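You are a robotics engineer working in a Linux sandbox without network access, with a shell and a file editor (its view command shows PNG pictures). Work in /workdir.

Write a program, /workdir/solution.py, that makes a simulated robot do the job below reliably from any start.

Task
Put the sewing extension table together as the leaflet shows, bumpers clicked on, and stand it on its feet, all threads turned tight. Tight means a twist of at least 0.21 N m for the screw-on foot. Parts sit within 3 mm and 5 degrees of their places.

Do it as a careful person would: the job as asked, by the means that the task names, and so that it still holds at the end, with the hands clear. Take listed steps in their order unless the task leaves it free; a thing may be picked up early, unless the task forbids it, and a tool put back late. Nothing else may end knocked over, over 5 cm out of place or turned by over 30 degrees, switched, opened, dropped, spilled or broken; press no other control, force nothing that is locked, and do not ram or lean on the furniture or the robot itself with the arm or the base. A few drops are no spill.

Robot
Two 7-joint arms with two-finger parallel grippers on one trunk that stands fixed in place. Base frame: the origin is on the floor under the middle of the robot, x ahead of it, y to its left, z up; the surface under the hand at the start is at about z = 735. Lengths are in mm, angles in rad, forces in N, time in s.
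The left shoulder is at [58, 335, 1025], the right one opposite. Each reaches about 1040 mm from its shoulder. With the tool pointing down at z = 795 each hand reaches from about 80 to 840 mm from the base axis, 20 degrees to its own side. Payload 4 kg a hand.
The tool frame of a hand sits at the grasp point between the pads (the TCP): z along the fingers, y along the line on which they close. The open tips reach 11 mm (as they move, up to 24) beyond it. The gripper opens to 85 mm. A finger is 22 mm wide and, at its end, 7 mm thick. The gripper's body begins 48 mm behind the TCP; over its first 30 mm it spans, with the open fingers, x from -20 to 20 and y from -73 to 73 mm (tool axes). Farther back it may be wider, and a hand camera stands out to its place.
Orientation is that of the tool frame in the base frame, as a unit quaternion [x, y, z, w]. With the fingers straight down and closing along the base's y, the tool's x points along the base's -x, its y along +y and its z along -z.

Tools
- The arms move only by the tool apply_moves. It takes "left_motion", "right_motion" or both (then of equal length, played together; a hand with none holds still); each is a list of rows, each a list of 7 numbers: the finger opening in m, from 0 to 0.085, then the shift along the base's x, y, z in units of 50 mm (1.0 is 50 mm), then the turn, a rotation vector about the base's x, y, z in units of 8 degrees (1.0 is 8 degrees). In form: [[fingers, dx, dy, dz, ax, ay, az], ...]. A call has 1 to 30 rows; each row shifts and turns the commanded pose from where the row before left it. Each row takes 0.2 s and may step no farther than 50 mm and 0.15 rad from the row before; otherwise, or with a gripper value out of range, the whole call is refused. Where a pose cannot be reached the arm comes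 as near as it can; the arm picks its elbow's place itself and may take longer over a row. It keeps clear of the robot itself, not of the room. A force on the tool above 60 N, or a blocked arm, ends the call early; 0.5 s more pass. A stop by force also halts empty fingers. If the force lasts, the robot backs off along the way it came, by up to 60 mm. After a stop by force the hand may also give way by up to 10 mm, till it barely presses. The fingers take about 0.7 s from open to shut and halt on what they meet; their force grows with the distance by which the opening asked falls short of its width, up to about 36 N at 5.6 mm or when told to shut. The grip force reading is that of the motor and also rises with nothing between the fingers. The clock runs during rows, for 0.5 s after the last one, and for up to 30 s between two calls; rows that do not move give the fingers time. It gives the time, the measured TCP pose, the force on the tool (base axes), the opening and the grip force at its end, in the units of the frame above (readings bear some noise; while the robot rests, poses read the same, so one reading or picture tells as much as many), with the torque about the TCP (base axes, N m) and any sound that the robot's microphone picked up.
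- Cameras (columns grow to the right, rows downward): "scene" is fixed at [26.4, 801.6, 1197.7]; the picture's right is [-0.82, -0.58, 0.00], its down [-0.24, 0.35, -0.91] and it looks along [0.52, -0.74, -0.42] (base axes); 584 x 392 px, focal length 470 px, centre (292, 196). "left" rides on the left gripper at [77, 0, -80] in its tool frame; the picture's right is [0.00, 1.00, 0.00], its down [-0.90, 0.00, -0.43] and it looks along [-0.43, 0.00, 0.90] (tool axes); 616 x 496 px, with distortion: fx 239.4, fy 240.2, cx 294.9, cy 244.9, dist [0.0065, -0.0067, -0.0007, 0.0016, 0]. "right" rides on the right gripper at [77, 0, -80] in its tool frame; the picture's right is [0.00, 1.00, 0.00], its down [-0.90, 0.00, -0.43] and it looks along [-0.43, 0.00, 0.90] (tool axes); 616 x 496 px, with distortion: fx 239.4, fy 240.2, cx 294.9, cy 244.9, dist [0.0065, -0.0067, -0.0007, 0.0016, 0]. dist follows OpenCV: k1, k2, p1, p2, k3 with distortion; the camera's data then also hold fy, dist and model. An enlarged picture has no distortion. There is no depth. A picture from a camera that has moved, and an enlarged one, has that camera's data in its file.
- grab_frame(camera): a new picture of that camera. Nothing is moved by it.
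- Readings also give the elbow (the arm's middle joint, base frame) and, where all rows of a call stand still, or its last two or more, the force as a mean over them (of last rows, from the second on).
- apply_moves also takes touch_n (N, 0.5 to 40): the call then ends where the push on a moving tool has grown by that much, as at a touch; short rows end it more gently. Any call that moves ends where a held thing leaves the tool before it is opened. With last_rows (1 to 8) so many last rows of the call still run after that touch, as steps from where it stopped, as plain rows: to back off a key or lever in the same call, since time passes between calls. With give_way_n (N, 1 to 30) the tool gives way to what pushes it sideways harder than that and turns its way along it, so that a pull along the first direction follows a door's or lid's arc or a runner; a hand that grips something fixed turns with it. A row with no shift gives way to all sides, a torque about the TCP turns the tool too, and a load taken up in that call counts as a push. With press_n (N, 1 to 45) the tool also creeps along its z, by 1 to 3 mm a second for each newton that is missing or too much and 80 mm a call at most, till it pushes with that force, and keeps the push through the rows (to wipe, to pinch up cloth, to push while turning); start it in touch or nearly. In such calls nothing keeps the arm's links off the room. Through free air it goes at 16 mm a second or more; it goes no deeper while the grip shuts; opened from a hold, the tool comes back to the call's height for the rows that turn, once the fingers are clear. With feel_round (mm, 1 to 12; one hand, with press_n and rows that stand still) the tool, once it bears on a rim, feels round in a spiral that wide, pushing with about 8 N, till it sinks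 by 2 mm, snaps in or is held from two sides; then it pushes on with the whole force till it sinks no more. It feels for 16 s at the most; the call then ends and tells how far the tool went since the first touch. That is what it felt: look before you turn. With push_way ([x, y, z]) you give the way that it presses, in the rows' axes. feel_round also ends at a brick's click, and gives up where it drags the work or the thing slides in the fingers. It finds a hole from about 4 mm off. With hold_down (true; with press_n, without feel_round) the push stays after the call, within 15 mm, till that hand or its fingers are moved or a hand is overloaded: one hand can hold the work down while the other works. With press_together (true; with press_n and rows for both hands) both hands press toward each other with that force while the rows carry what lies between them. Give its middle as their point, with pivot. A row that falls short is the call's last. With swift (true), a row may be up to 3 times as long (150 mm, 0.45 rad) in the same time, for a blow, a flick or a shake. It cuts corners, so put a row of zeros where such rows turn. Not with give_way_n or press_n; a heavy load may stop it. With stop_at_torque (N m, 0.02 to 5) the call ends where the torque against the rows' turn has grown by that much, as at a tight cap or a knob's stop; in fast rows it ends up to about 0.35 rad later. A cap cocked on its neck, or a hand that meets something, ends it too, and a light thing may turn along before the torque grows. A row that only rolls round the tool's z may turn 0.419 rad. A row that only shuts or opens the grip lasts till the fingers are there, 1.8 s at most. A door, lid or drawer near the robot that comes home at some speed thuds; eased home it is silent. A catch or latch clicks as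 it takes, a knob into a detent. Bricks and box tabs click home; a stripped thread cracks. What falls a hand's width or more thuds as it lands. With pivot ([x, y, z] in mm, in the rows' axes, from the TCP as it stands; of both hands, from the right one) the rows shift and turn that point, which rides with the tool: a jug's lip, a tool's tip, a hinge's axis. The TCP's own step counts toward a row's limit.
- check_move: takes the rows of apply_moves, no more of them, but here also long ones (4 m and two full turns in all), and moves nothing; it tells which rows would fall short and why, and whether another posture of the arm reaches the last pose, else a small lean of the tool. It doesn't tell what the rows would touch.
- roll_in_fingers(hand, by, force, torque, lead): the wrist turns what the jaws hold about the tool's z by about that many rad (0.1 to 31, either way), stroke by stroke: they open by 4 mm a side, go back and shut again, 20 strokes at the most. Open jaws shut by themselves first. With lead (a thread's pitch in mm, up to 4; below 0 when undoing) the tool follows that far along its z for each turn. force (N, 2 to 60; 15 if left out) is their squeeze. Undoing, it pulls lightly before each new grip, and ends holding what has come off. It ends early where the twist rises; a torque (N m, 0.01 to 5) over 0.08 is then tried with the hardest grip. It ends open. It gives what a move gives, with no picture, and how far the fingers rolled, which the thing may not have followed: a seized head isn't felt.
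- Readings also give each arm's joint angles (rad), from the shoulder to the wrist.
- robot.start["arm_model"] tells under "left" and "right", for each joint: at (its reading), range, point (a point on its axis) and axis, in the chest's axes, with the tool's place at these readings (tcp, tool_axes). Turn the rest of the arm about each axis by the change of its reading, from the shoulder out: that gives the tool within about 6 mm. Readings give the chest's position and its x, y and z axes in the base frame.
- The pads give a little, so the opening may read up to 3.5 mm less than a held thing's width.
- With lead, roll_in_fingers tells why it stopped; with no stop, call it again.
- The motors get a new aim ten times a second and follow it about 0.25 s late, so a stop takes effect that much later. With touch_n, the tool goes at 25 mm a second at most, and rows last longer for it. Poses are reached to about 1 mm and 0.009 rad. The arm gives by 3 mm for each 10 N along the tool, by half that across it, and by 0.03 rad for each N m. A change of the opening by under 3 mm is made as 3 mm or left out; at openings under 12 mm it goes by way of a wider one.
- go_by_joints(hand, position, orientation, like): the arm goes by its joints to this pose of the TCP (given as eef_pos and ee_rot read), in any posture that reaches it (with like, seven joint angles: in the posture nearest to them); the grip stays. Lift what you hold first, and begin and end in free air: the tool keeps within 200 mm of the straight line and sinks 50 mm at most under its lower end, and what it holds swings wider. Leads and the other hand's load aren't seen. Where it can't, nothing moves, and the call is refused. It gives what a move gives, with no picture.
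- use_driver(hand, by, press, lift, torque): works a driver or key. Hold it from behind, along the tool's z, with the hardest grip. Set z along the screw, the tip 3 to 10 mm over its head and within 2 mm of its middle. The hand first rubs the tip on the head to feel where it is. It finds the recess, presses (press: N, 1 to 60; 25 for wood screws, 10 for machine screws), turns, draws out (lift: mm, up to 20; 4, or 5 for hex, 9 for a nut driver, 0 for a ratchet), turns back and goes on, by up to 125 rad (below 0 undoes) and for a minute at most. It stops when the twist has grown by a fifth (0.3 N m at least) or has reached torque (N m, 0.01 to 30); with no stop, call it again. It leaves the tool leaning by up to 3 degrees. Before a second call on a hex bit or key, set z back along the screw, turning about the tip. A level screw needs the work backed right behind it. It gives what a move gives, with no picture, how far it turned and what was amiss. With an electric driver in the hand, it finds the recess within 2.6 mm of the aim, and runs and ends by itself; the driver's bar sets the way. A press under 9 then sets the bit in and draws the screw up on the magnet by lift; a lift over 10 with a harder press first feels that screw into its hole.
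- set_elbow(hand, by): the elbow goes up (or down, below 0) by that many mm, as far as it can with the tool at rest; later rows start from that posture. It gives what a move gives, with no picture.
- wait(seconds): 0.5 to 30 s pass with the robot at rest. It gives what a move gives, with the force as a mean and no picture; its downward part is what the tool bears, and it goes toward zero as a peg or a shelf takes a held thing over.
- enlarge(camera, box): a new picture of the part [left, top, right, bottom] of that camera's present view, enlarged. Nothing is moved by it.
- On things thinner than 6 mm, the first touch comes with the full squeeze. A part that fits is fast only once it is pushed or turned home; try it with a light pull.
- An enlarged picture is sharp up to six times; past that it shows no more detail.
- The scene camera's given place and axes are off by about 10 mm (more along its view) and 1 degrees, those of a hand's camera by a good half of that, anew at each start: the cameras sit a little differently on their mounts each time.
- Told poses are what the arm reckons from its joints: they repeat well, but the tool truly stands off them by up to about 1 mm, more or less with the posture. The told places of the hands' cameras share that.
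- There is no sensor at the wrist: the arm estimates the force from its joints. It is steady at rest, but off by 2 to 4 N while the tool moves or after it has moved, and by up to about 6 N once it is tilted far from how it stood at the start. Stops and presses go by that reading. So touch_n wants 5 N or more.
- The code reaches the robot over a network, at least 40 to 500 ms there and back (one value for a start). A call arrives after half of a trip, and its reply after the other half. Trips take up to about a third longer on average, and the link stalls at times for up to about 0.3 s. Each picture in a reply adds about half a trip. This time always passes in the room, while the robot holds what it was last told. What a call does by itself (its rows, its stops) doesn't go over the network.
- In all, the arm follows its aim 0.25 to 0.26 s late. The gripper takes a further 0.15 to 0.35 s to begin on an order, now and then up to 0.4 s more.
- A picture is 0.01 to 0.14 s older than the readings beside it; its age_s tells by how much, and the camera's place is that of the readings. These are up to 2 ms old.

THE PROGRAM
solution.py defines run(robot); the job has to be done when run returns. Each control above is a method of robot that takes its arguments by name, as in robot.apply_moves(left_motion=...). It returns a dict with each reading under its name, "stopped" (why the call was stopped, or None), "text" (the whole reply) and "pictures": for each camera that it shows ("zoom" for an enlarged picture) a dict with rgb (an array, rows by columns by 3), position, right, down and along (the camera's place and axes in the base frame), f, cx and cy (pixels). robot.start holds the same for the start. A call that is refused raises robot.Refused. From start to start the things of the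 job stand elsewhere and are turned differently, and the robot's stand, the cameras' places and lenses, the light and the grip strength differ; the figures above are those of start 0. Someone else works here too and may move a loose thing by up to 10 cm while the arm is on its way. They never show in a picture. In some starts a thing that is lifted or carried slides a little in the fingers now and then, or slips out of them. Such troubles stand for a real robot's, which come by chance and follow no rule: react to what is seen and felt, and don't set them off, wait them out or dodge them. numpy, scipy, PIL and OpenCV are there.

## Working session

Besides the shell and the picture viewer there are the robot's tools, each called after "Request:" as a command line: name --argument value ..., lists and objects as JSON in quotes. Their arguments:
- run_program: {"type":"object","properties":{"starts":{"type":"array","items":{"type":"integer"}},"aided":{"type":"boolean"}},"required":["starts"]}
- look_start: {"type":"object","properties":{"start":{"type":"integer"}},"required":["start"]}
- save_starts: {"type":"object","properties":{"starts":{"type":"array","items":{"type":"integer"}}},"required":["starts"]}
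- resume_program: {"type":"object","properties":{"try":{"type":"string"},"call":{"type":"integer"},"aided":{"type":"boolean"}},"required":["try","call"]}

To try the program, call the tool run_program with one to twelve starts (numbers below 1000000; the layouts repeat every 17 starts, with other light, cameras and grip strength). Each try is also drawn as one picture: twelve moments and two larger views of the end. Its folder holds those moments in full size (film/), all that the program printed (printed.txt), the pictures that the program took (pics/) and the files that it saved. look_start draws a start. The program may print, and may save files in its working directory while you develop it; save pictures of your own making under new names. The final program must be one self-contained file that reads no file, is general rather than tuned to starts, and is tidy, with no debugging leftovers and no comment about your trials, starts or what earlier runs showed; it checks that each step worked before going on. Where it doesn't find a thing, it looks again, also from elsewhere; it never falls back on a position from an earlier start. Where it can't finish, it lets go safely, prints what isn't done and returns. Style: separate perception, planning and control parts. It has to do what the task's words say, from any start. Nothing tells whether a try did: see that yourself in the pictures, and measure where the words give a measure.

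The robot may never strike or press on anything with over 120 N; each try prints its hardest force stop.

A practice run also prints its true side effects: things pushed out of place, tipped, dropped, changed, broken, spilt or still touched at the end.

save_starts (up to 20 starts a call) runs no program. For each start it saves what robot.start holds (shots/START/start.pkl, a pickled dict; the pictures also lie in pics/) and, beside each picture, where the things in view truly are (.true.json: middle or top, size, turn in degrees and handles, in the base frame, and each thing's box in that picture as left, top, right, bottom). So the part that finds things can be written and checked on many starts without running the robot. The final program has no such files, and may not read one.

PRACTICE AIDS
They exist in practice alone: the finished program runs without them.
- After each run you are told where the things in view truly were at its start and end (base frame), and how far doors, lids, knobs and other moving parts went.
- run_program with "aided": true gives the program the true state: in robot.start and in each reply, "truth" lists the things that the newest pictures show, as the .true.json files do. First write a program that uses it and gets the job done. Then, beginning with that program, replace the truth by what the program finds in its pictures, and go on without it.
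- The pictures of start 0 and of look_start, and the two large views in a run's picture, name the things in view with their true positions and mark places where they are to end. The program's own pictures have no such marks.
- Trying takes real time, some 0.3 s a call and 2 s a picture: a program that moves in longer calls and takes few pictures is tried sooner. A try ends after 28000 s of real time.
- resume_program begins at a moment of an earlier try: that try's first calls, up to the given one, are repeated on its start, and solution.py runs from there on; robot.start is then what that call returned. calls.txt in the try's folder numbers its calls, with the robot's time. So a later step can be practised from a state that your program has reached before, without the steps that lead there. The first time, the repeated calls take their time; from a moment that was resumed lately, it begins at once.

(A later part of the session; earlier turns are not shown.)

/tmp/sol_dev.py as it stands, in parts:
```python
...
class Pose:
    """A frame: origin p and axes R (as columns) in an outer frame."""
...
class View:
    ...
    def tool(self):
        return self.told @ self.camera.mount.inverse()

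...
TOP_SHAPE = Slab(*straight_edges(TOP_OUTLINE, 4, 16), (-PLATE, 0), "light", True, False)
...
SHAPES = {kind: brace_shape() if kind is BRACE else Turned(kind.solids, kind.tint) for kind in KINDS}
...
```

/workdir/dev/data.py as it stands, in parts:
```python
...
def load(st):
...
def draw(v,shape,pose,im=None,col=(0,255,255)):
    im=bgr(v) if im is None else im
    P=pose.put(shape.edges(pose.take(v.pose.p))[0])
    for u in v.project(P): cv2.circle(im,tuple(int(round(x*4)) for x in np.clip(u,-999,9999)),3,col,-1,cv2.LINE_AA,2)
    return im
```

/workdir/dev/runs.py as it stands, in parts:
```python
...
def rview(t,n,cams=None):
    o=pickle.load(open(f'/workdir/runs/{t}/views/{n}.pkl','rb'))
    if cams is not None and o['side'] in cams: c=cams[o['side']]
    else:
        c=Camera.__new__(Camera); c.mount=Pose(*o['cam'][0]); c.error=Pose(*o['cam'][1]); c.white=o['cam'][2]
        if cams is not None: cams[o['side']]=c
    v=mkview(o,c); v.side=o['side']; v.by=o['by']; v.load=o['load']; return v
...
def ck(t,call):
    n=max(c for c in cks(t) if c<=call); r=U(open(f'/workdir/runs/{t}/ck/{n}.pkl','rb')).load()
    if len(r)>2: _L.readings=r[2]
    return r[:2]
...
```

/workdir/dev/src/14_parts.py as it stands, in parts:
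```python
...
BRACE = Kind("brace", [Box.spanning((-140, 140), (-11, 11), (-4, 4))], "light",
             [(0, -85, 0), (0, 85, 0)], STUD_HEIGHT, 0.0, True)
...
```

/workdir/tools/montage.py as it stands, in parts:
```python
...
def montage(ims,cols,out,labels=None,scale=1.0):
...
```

```bash
cd /workdir; cat > dev/lg.sh <<'EOF'
#!/bin/bash
# lg.sh try from to [grep]: log lines of calls from..to, shortened
awk -v a=$2 -v b=$3 '{c=substr($3,2)+0; if ($3 ~ /^c[0-9]/ && c>=a && c<=b) print}' /workdir/runs/$1/log.txt | grep -E "${4:-.}" | sed -E 's/^ *[0-9]+ +//; s/ tilt / /; s/ +/ /g; s/\[ /[/g; s/ \]/]/g; s/z\[0\. 0\. 1\.\] //; s/stopped apply_moves stopped in row/stop row/; s/: the force on the tool changed.*/ touch/' | cut -c1-${W:-150}
EOF
chmod +x dev/lg.sh; dev/lg.sh 013_start0 60 125; echo; dev/lg.sh 013_start0 195 206;  echo; dev/lg.sh 013_start0 405 415; tail -1 runs/013_start0/log.txt
```

```text
136.3 c65 v28 calibrate <[529.49 50.46 748.74] [0.02 0.02] m0.99 c22.1 n2044 d0.17> [0.61 0.02 7.74] [-0.87 0.08 -0.27]
136.3 c65 v28 board <[530.32 50.54 743.75] [0. -0.] m0.66 c2.1 n773 d0.18>
136.3 c65 v28 find_leaflet P[913.4 -30.7 783.86] z[0.45 0.02 0.89] yaw 2.95 [103. 239. 203.5]
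136.3 c65 v28 list_loose_parts bumper[394. 473. 743.] bumper[542. -325. 752.] leg[555. 342. 767.] leg[473. 248. 767.] leg[450. -229. 767.] leg[397. -3
136.3 c65 v28 CHECKPOINT ............
136.3 c65 v28 plan_next left bumper P[394.3 473.1 742.9] yaw 0.00 direct [38. 28. 8.] tool P[394.3 473.1 761.9] z[0. 0. -1.] yaw -105.00 slack 8.0
155.5 c72 v31 ends [0.89 1. 0. 0.89 1. 0.01 0.92 1. 0.01]
155.5 c72 v31 closed_end [-0. -0.01 1.]
155.5 c72 v31 examine P[394.55 472.89 742.58] z[-0.01 -0.02 1.] yaw -0.00 moved [0.26 -0.2 -0.32]
163.6 c76 v32 taken [0.04 0.49 -0.44] 17.50
163.6 c77 v33 in hand <[-2.18 -0.15 20.68] [0. -0.7] m1.00 c4.3 n28 d1.46>
165.5 c78 v33 CHECKPOINT ............
168.9 c80 v34 top <[530.53 50.56 749.75] [0. -0.] m1.00 c25.4 n177 d0.16>
173.2 c82 v35 top <[530.3 50.32 749.93] [0. -0.] m1.00 c23.2 n67 d0.31>
173.2 c82 v35 line up 1.26 [0.13 -1.22 0.29]
174.1 c84 v36 top <[530.21 50.41 749.79] [0. -0.] m1.00 c22.7 n67 d0.30>
174.1 c84 v36 line up 0.74 [-0.7 -0.36 0.16]
175.0 c86 v37 top <[530.27 50.44 749.98] [0. -0.] m1.00 c22.4 n67 d0.30>
175.0 c86 v37 line up 0.69 [0.57 0.34 0.02]
175.9 c88 v38 top <[530.17 50.27 749.75] [-0. -0.] m1.00 c25.2 n66 d0.30>
175.9 c88 v38 line up 0.43 [0.25 0.34 0.11]
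175.9 c89 v39 in hand <[-2.51 -0.11 21.07] [0. -1.36] m1.00 c6.4 n28 d1.45>
175.9 c89 v39 slide 0.16
178.5 c90 v39 stop row 9 (left hand) touch
178.5 c90 v39 slip on 8.70 [-0.4 -0.3 0.3]
178.5 c90 v39 PRINT Trying again: the bumper did not go on.
182.1 c92 v39 CHECKPOINT ............
183.0 c94 v40 top <[530.04 50.45 749.48] [0. 0.] m1.00 c26.8 n177 d0.16>
187.3 c96 v41 top <[530.2 50.35 749.99] [0. -0.] m1.00 c24.4 n64 d0.31>
187.3 c96 v41 line up 0.83 [-0.2 -0.75 1.94]
188.3 c98 v42 top <[530.04 50.12 750.16] [0. -0.] m1.00 c22.8 n63 d0.32>
188.3 c98 v42 line up 0.60 [0.59 -0.14 1.69]
189.2 c100 v43 top <[530.18 50.33 750.24] [0. -0.] m1.00 c23.6 n63 d0.32>
189.2 c100 v43 line up 1.00 [-0.94 0.09 1.49]
190.3 c102 v44 top <[530.19 50.41 750.21] [0. -0.] m1.00 c24.4 n65 d0.31>
190.3 c102 v44 line up 0.34 [-0.03 0.3 1.31]
190.3 c103 v45 in hand <[-2.56 -0.08 21.08] [0. -1.37] m1.00 c5.9 n28 d1.43>
190.3 c103 v45 slide 0.17
193.5 c104 v45 slip on 0.53 [-1.2 0.1 3.6]
201.5 c109 v45 text heard: snap
201.5 c109 v45 press 25 [0.6 -1.1 -1.01] [-7.9 3.9 24.3]
202.9 c111 v46 top <[530.88 50.16 749.94] [0. -0.] m1.00 c26.9 n181 d0.15>
202.9 c112 v47 seat bumper <[558.96 12.01 756.72] [-0. -0.03] m0.87 c5.3 n40 d0.86> [0.17 0.05 -1.22]

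337.3 c198 v78 taken [0.43 0.54 -0.36] 22.00
337.3 c199 v79 in hand <[0.77 -0.27 21.65] [-0. -0.85] m0.94 c9.0 n118 d2.25>
339.2 c200 v79 CHECKPOINT xx..........
341.7 c202 v80 top <[531.32 50.43 749.95] [-0. 0.] m1.00 c26.1 n93 d0.45>
343.9 c204 v81 top <[531.32 50.43 749.98] [-0. 0.] m1.00 c21.3 n116 d0.50>
343.9 c204 v81 line up 0.40 [0.16 0.27 0.44]
343.9 c205 v82 in hand <[-2.57 -0.23 22.61] [-0. -0.67] m1.00 c14.9 n127 d2.07>
343.9 c205 v82 slide 3.43
343.9 c205 v82 PRINT Trying again: the brace slid in the fingers.

622.4 c407 v165 taken [-0.01 -0.92 0.56] 28.80
622.4 c408 v166 in hand <[-0.57 -0.12 17.39] [-0. -0.09] m0.92 c4.3 n33 d1.12>
624.2 c409 v166 CHECKPOINT xxoooooo....
639.5 c411 v167 top <[532.98 138.32 748.6] [0. 0.] m0.15 c0.3 n13 d1.91>
643.0 c414 v168 top <[532.01 49.39 749.25] [-0. -0.] m1.00 c16.9 n77 d1.55>
643.0 c414 v168 top <[532.01 49.44 749.25] [-0. -0.] m1.00 c17.0 n76 d1.81>
643.0 c414 v168 PRINT Trying again: the top is not in sight.
  888 1040.2 c614 v241 END
```

```bash
cd /workdir; dev/lg.sh 013_start4 108 125; echo; dev/lg.sh 013_start4 170 250 "top|slide|hand|PRINT|taken|line"; echo; dev/lg.sh 013_start13 190 230 "top|slide|hand|PRINT|taken|line|slip|press|seat"
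```

```text
239.2 c108 v43 in hand <[-1.81 -0.11 20.74] [0. -2.25] m1.00 c5.2 n28 d1.80>
241.2 c109 v43 CHECKPOINT x...........
243.8 c111 v44 top <[490.85 94.51 749.78] [0. -0.] m1.00 c25.6 n146 d0.18>
248.4 c113 v45 top <[490.88 94.38 749.88] [0. -0.] m1.00 c19.8 n44 d0.32>
248.4 c113 v45 line up 0.79 [0.72 -0.38 0.22]
249.8 c115 v46 top <[490.95 94.18 749.71] [0. -0.] m1.00 c19.2 n46 d0.29>
249.8 c115 v46 line up 0.55 [0.02 0.43 0.33]
249.8 c116 v47 in hand <[-2.07 -0.14 21.11] [0. -3.19] m1.00 c6.8 n27 d1.89>
249.8 c116 v47 slide 0.21
253.0 c117 v47 stop row 9 (left hand) touch
253.0 c117 v47 slip on 8.68 [-1. 1.4 0.3]
253.0 c117 v47 PRINT Trying again: the bumper did not go on.
258.2 c120 v47 CHECKPOINT x...........
259.3 c122 v48 top <[490.64 94.51 750.12] [0. -0.] m1.00 c23.5 n147 d0.17>
263.9 c124 v49 top <[490.84 94.2 750.08] [0. -0.] m1.00 c18.3 n44 d0.36>
263.9 c124 v49 line up 0.57 [0.35 0.46 -0.17]
263.9 c125 v50 in hand <[-2.06 -0.15 21.11] [0. -3.22] m1.00 c6.9 n27 d1.89>
263.9 c125 v50 slide 0.23

357.6 c175 v68 taken [-0.13 -0.25 0.68] 21.90
357.6 c176 v69 in hand <[-0.95 -0.17 21.18] [-0. 0.32] m0.99 c16.2 n125 d1.93>
364.0 c179 v70 top <[491.87 123.92 749.75] [-0. 0.] m0.87 c16.7 n78 d0.59>
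364.0 c179 v70 PRINT Trying again: the top has moved.
368.9 c183 v71 top <[484.59 -296.88 749.75] [0. -0.] m0.00 c0.0 n0 d1000.00>
372.1 c186 v72 top <[491.92 120.79 749.8] [-0. 0.] m0.67 c11.2 n78 d0.81>
372.1 c186 v72 top <[491.35 94.04 749.66] [-0. 0.] m1.00 c25.3 n127 d0.43>
372.1 c186 v72 PRINT Trying again: the top has moved.
385.9 c190 v72 stop row 13 (left hand) touch
435.2 c220 v84 top <[491.62 93.75 749.58] [0. 0.] m0.95 c27.8 n1160 d0.15>
459.0 c230 v88 taken [-0.33 -0.82 -0.27] 21.90
459.0 c231 v89 in hand <[0.98 -0.17 21.64] [-0. -0.24] m1.00 c26.8 n125 d1.96>
463.7 c234 v90 top <[489.05 -11.38 749.67] [0. 0.] m0.51 c6.1 n42 d1.24>
467.1 c237 v91 top <[491.45 94.09 749.9] [0. 0.] m1.00 c25.5 n116 d0.44>
469.3 c239 v92 top <[491.32 94.09 749.96] [-0. 0.] m1.00 c22.5 n119 d0.50>
469.3 c239 v92 line up 0.92 [0.09 0.15 -0.39]
470.5 c241 v93 top <[491.23 94.08 750.01] [-0. 0.] m1.00 c22.4 n116 d0.48>
470.5 c241 v93 line up 0.67 [0.05 0.46 -0.09]
471.7 c243 v94 top <[491.33 94.08 750.02] [-0. 0.] m1.00 c22.0 n119 d0.50>
471.7 c243 v94 line up 0.82 [-0.41 0.14 -0.62]
473.0 c245 v95 top <[491.53 94.07 749.86] [-0. -0.] m1.00 c22.6 n118 d0.50>
473.0 c245 v95 line up 0.91 [0.06 -0.17 -0.8]
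474.2 c247 v96 in hand <[-1.19 -0.11 23.83] [-0. -0.75] m1.00 c18.3 n124 d1.98>
474.2 c247 v96 slide 3.79
474.2 c247 v96 PRINT Trying again: the brace slid in the fingers.

371.4 c192 v69 taken [0.27 -0.83 -0.34] 18.10
371.4 c193 v70 in hand <[-1.46 0.04 20.99] [-0. -4.21] m1.00 c6.2 n27 d2.10>
377.4 c196 v71 top <[596.37 105.88 748.82] [0. 0.] m0.99 c26.7 n193 d0.20>
381.7 c198 v72 top <[596.52 106.02 748.96] [0. 0.] m1.00 c24.2 n96 d0.38>
381.7 c198 v72 line up 0.72 [0.64 0.1 0.61]
382.6 c200 v73 top <[596.67 106.05 748.7] [0. 0.] m0.99 c22.4 n95 d0.37>
382.6 c200 v73 line up 0.15 [-0.12 -0.05 0.45]
382.6 c201 v74 in hand <[-1.7 0.07 21.1] [-0. -5.06] m1.00 c7.3 n27 d2.15>
382.6 c201 v74 slide 0.29
385.2 c202 v74 stop row 9 (right hand) touch
385.2 c202 v74 slip on 10.95 [0.3 -0.1 0.8]
385.2 c202 v74 PRINT Trying again: the bumper did not go on.
390.6 c207 v75 top <[596.54 105.75 748.75] [0. 0.] m1.00 c25.4 n192 d0.20>
395.0 c209 v76 top <[596.7 105.9 748.92] [0. 0.] m0.99 c22.6 n94 d0.39>
395.0 c209 v76 line up 0.68 [-0.19 0.64 0.36]
395.9 c211 v77 top <[596.68 106.01 748.87] [0. 0.] m1.00 c24.9 n98 d0.36>
395.9 c211 v77 line up 0.18 [0.16 0.13 -0.23]
395.9 c212 v78 in hand <[-1.72 0.08 21.07] [-0. -5.11] m1.00 c7.3 n27 d2.15>
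395.9 c212 v78 slide 0.34
398.4 c213 v78 stop row 9 (right hand) touch
398.4 c213 v78 slip on 10.57 [0.1 -0.7 1.2]
398.4 c213 v78 PRINT Trying again: the bumper did not go on.
414.0 c218 v78 stop row 13 (right hand) touch
```

```bash
cd /workdir; cat > /tmp/d4.py <<'EOF'
import sys; sys.path.insert(0,'/workdir/dev')
from runs import *
ims=[];L=[]
for t,call,n in (('013_start0',411,166),('013_start0',411,167),('013_start4',179,69),('013_start4',234,88),('013_start4',247,95),('013_start0',205,81)):
    scene,arms=ck(t,call); v=rview(t,n); ims.append(draw(v,TOP_SHAPE,scene.top) if 'load' not in v.by else draw(v,SHAPES[BRACE],v.tool@Pose(*v.load[1:]))); L.append(f'{t} {n} {v.by}')
montage(ims,3,'/workdir/view/a.png',L,scale=.85)
EOF
python3 /tmp/d4.py
```

```text
(no output)
```

View /workdir/view/a.png

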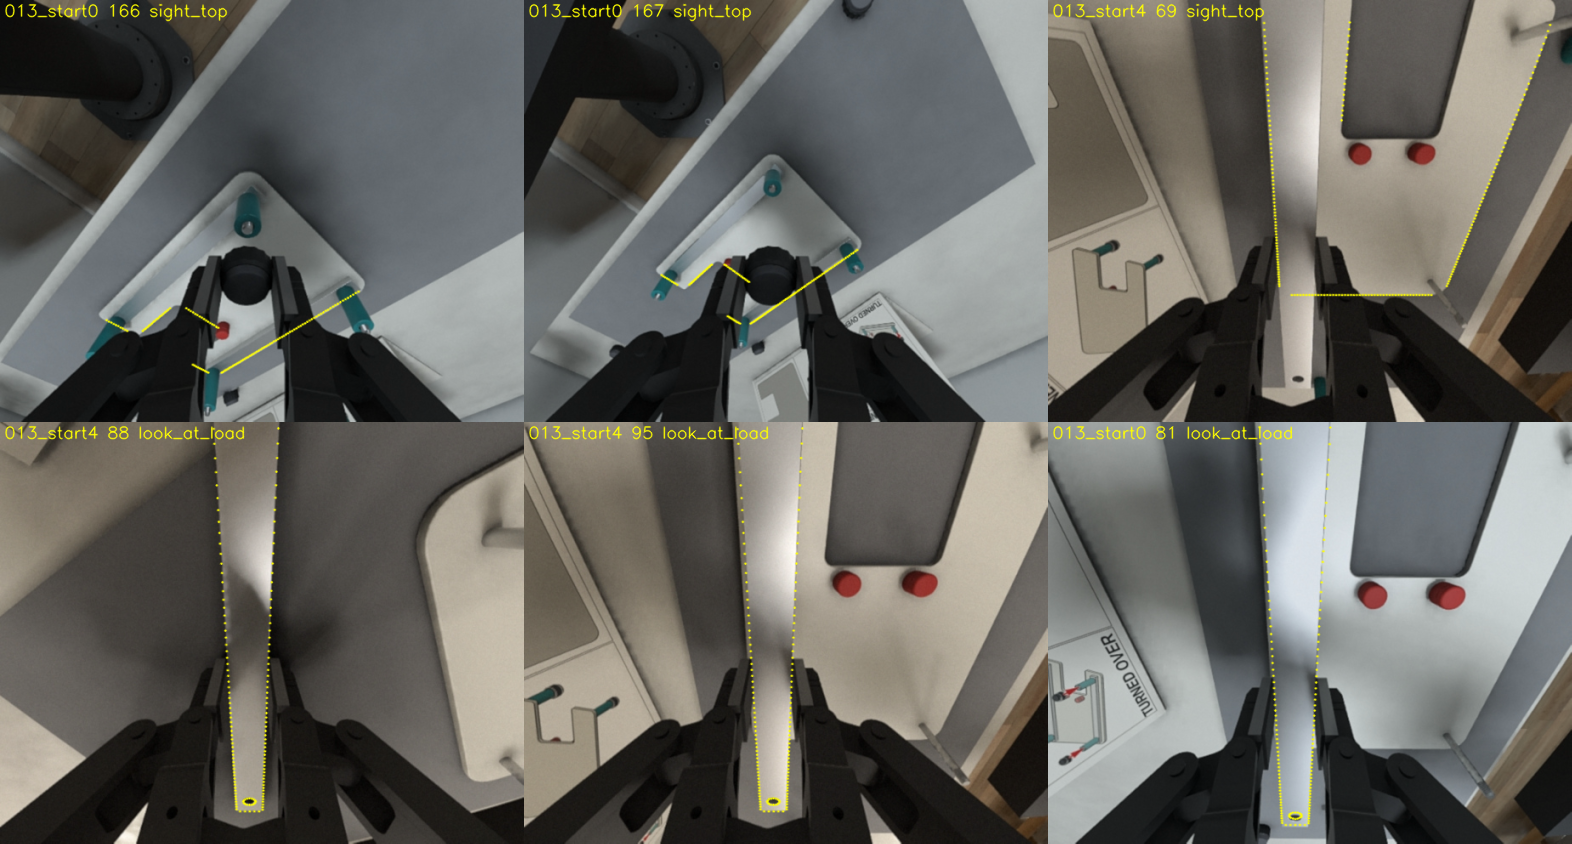

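```bash
cd /workdir; dev/lg.sh 013_start9 345 470 "slide|hand|PRINT|taken|slip|press|seat|plan_next|examine|stop|text|ends"; echo; for s in 0 9 13; do dev/lg.sh 013_start$s 0 2000 "slip on|thread|seat |slide|press|shove" | awk '{$1="";$3="";print}' | cut -c1-100 | sed -E 's/<[^>]*\] m/m/' | tr '\n' ';' | cut -c1-3300; echo; echo; done
```

```text
668.9 c348 v139 examine P[398.06 -84.48 753.9] z[-0.04 1. 0.01] yaw -88.49 moved [-0.52 0.1 -1.98]
680.4 c352 v140 taken [0.84 -0.12 -0.81] 20.50
680.4 c353 v141 in hand <[1.31 -0.31 18.4] [-0. -59.17] m1.00 c5.2 n33 d2.35>
696.9 c357 v141 stop row 13 (right hand) touch
700.0 c359 v141 plan_next right leg P[452.78 -207.81 765.7] yaw -58.06 direct [-125. -85. 31.] tool P[452.78 -207.81 785.6] z[0. 0. -1.] yaw 165.00 sl
707.9 c366 v144 examine P[453.05 -209.09 765.14] z[-0. -0. 1.] yaw -0.00 moved [0.27 -1.27 -0.56]
716.1 c370 v145 taken [-1.52 0.25 -0.27] 20.50
716.1 c371 v146 in hand <[-2.58 -0.21 19.52] [0.01 0.4] m1.00 c4.9 n30 d2.54>
718.5 c372 v146 stop row 5 (right hand): the held thing left the tool; the commanded pose is now the measured one
718.5 c372 v146 text heard: thud
730.4 c383 v151 PRINT Trying again: the leg slipped out of the fingers.
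780.4 c414 v163 plan_next right leg P[450.17 -207.03 766.75] z[0. -0.01 1.] yaw 0.00 direct [-125. -85. 31.] tool P[450.17 -207.03 786.65] z[0. 0. -1.
794.0 c421 v166 examine P[450.23 -207.32 766.09] z[-0. 0.01 1.] yaw 0.00 moved [0.06 -0.28 -0.66]
802.3 c425 v167 taken [-0.07 0.55 -0.4] 21.40
802.3 c426 v168 in hand <[-0.82 -0.3 20.8] [0.03 -0.72] m1.00 c5.1 n35 d2.41>
816.8 c438 v174 in hand <[-0.85 -0.31 20.9] [0.02 -0.78] m1.00 c4.7 n35 d2.42>
816.8 c438 v174 slide 0.07
820.5 c439 v174 stop row 9 (right hand) touch
820.5 c439 v174 slip on 42.86 [-0.4 -1.5 -0.6]
820.5 c439 v174 PRINT Trying again: the leg did not go on.
834.9 c454 v180 in hand <[-0.72 -0.3 20.78] [0.02 -0.74] m1.00 c4.9 n34 d2.46>
834.9 c454 v180 slide 0.08
837.8 c455 v180 stop row 8 (right hand) touch
837.8 c455 v180 slip on 53.11 [1.1 -2.2 0.2]
837.8 c455 v180 PRINT Trying again: the leg did not go on.
852.5 c460 v180 stop row 13 (right hand) touch

 c89  slide 0.16; c90  slip on 8.70 [-0.4 -0.3 0.3]; c103  slide 0.17; c104  slip on 0.53 [-1.2 0.1 3.6]; c109  press 25 [0.6 -1.1 -1.01] [-7.9 3.9 24.3]; c112  seat bumper m0.87 c5.3 n40 d0.86> [0.17 0.05 -1.22]; c160  slide 0.25; c161  slip on 2.14 [0.2 1.4 6.6]; c166  press 25 [1.1 0.7 1.23] [-4.3 -4.6 25.9]; c169  seat bumper m1.00 c6.8 n46 d0.93> [0.14 0.06 -0.69]; c205  slide 3.43; c263  slide 0.97; c264  slip on 0.23 [-1.4 0.2 2.1]; c267  seat brace m0.95 c12.4 n172 d0.60> [-0.07 0.32 -0.33]; c297  slide 0.57; c298  slip on 0.23 [0.7 1.8 0.8]; c301  seat brace m0.78 c6.1 n138 d0.61> [-0.03 0.14 0.42]; c323  slide 0.05; c324  slip on 0.47 [-0.7 0. 3.8]; c328  seat leg m1.00 c5.2 n60 d0.70> [0.64 0.41 -0.5]; c345  slide 0.09; c346  slip on 0.39 [-0.1 0.8 3.3]; c350  seat leg m0.97 c4.0 n58 d0.70> [-0.02 0.6 -0.9]; c368  slide 0.13; c369  slip on 0.50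 [-1.9 -1.1 4.7]; c373  seat leg m0.98 c3.9 n57 d0.77> [0.16 -0.17 -0.39]; c390  slide 0.22; c391  slip on 0.08 [-0.2 0.5 4.3]; c395  seat leg m0.97 c3.7 n56 d0.78> [0.12 0.01 0.58]; c472  slide 0.95; c473  slip on 6.90 [0.2 0.3 0.7]; c477  start thread 5.83 -1.10 [-0.4 -0.8 0.9]; c481  seat foot m0.66 c2.6 n33 d0.70> [-0.05 0.04 6.04];


 c83  slide 0.37; c84  slip on 2.32 [-0.8 -4.1 8.]; c89  press 25 [0.5 0.6 1.7] [-4.2 -8.8 25.1]; c90  press 35 [0.5 0.6 0.6] [-6.6 -11.9 36.1]; c93  seat bumper m1.00 c7.2 n46 d0.95> [0.13 -0.06 -1.72]; c115  slide 0.13; c116  slip on 1.20 [-0.5 -2.1 6.8]; c121  press 25 [1. 0.5 0.79] [-5.2 -7.8 23.7]; c124  seat bumper m0.98 c7.1 n43 d0.99> [0.15 0. -0.77]; c150  slide 0.65; c151  slip on 0.73 [-0.6 1. 3.5]; c154  seat brace m0.86 c5.7 n157 d0.78> [0.27 0.04 -1.22]; c180  slide 3.04; c235  slide 1.96; c236  slip on 0.12 [-1. -3.6 2.9]; c239  seat brace m0.88 c8.7 n160 d0.64> [0.06 -0.35 -0.16]; c260  slide 0.22; c261  slip on 0.05 [1.1 0. 1.2]; c265  seat leg m1.00 c3.6 n58 d0.82> [-0.09 0.14 -0.26]; c303  slide 0.40; c304  slip on 0.72 [-0.1 -0.6 4.8]; c308  seat leg m0.98 c3.8 n57 d0.78> [-0.1 -0.47 0.08]; c332  slide 0.55; c333  slip on 0.17 [0.7 1.7 3.4]; c340  seat leg m0.98 c3.9 n57 d0.78> [-0.55 0.5 0.09]; c438  slide 0.07; c439  slip on 42.86 [-0.4 -1.5 -0.6]; c454  slide 0.08; c455  slip on 53.11 [1.1 -2.2 0.2]; c511  slide 0.15; c512  slip on 0.72 [-0.2 -2.4 4.5]; c516  seat leg m0.97 c4.0 n56 d0.78> [0.02 0.35 0.86]; c538  slide 0.32; c539  slip on 6.48 [0.5 0.8 -1.2]; c543  start thread 5.69 -1.30 [0.1 2.5 1.1]; c547  seat foot m0.90 c4.4 n43 d0.76> [0.03 0.13 5.05]; c565  slide 0.92; c566  slip on 7.85 [-0.8 1.3 -0.1]; c570  start thread 5.67 -1.80 [-0.7 2.2 -0.1]; c574  seat foot m0.79 c3.4 n38 d0.74> [0.12 0.05 5.47]; c599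  slide 1.18; c657  slide 0.54; c658  slip on 7.56 [0.2 -0.6 0.3]; c662  start thread 5.67 -1.50 [0.6 -1.6 0.5]; c666  seat foot m0.85 c7.6 n41 d0.75> [-0.05 0.14 4.67];


 c170  slide 0.08; c171  slip on 1.38 [-1.5 3.4 7.4]; c176  press 25 [1.2 0.4 -0.39] [-6.4 5.2 24.7]; c179  seat bumper m1.00 c8.8 n46 d0.91> [0.07 -0.15 -0.75]; c201  slide 0.29; c202  slip on 10.95 [0.3 -0.1 0.8]; c212  slide 0.34; c213  slip on 10.57 [0.1 -0.7 1.2]; c265  slide 0.24; c266  slip on 1.43 [-1.5 -0.8 5.]; c271  press 25 [1.8 1.6 0.71] [-6.8 -6.5 25.9]; c274  seat bumper m1.00 c7.8 n46 d0.92> [0.23 0.02 -1.4]; c295  slide 3.91; c345  slide 3.05; c402  slide 1.12; c403  slip on -0.80 [-1.6 3.1 2.8]; c406  seat brace m0.93 c18.3 n170 d0.57> [-0.11 -0.1 -0.27]; c425  slide 1.95; c426  slip on -0.43 [0.7 1.4 0.3]; c429  seat brace m0.96 c19.8 n175 d0.58> [-0.05 0.13 -0.55]; c446  slide 0.07; c447  slip on 0.26 [-1.1 3.6 3.6]; c451  seat leg m0.95 c4.2 n55 d0.75> [0.12 -0.01 0.36]; c475  slide 0.05; c476  slip on 1.15 [-1.9 1.1 2.6]; c480  seat leg m0.97 c3.9 n56 d0.73> [0.14 -0.5 -0.59]; c503  slide 0.09; c504  slip on -0.05 [-0.1 -0.9 5.4]; c508  seat leg m0.97 c4.7 n56 d0.78> [-0.04 -0.28 0.59]; c525  slide 0.05; c526  slip on 0.87 [-1.7 -1.1 4.1]; c530  seat leg m0.97 c4.7 n56 d0.77> [-0.02 0.25 -0.5];
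```

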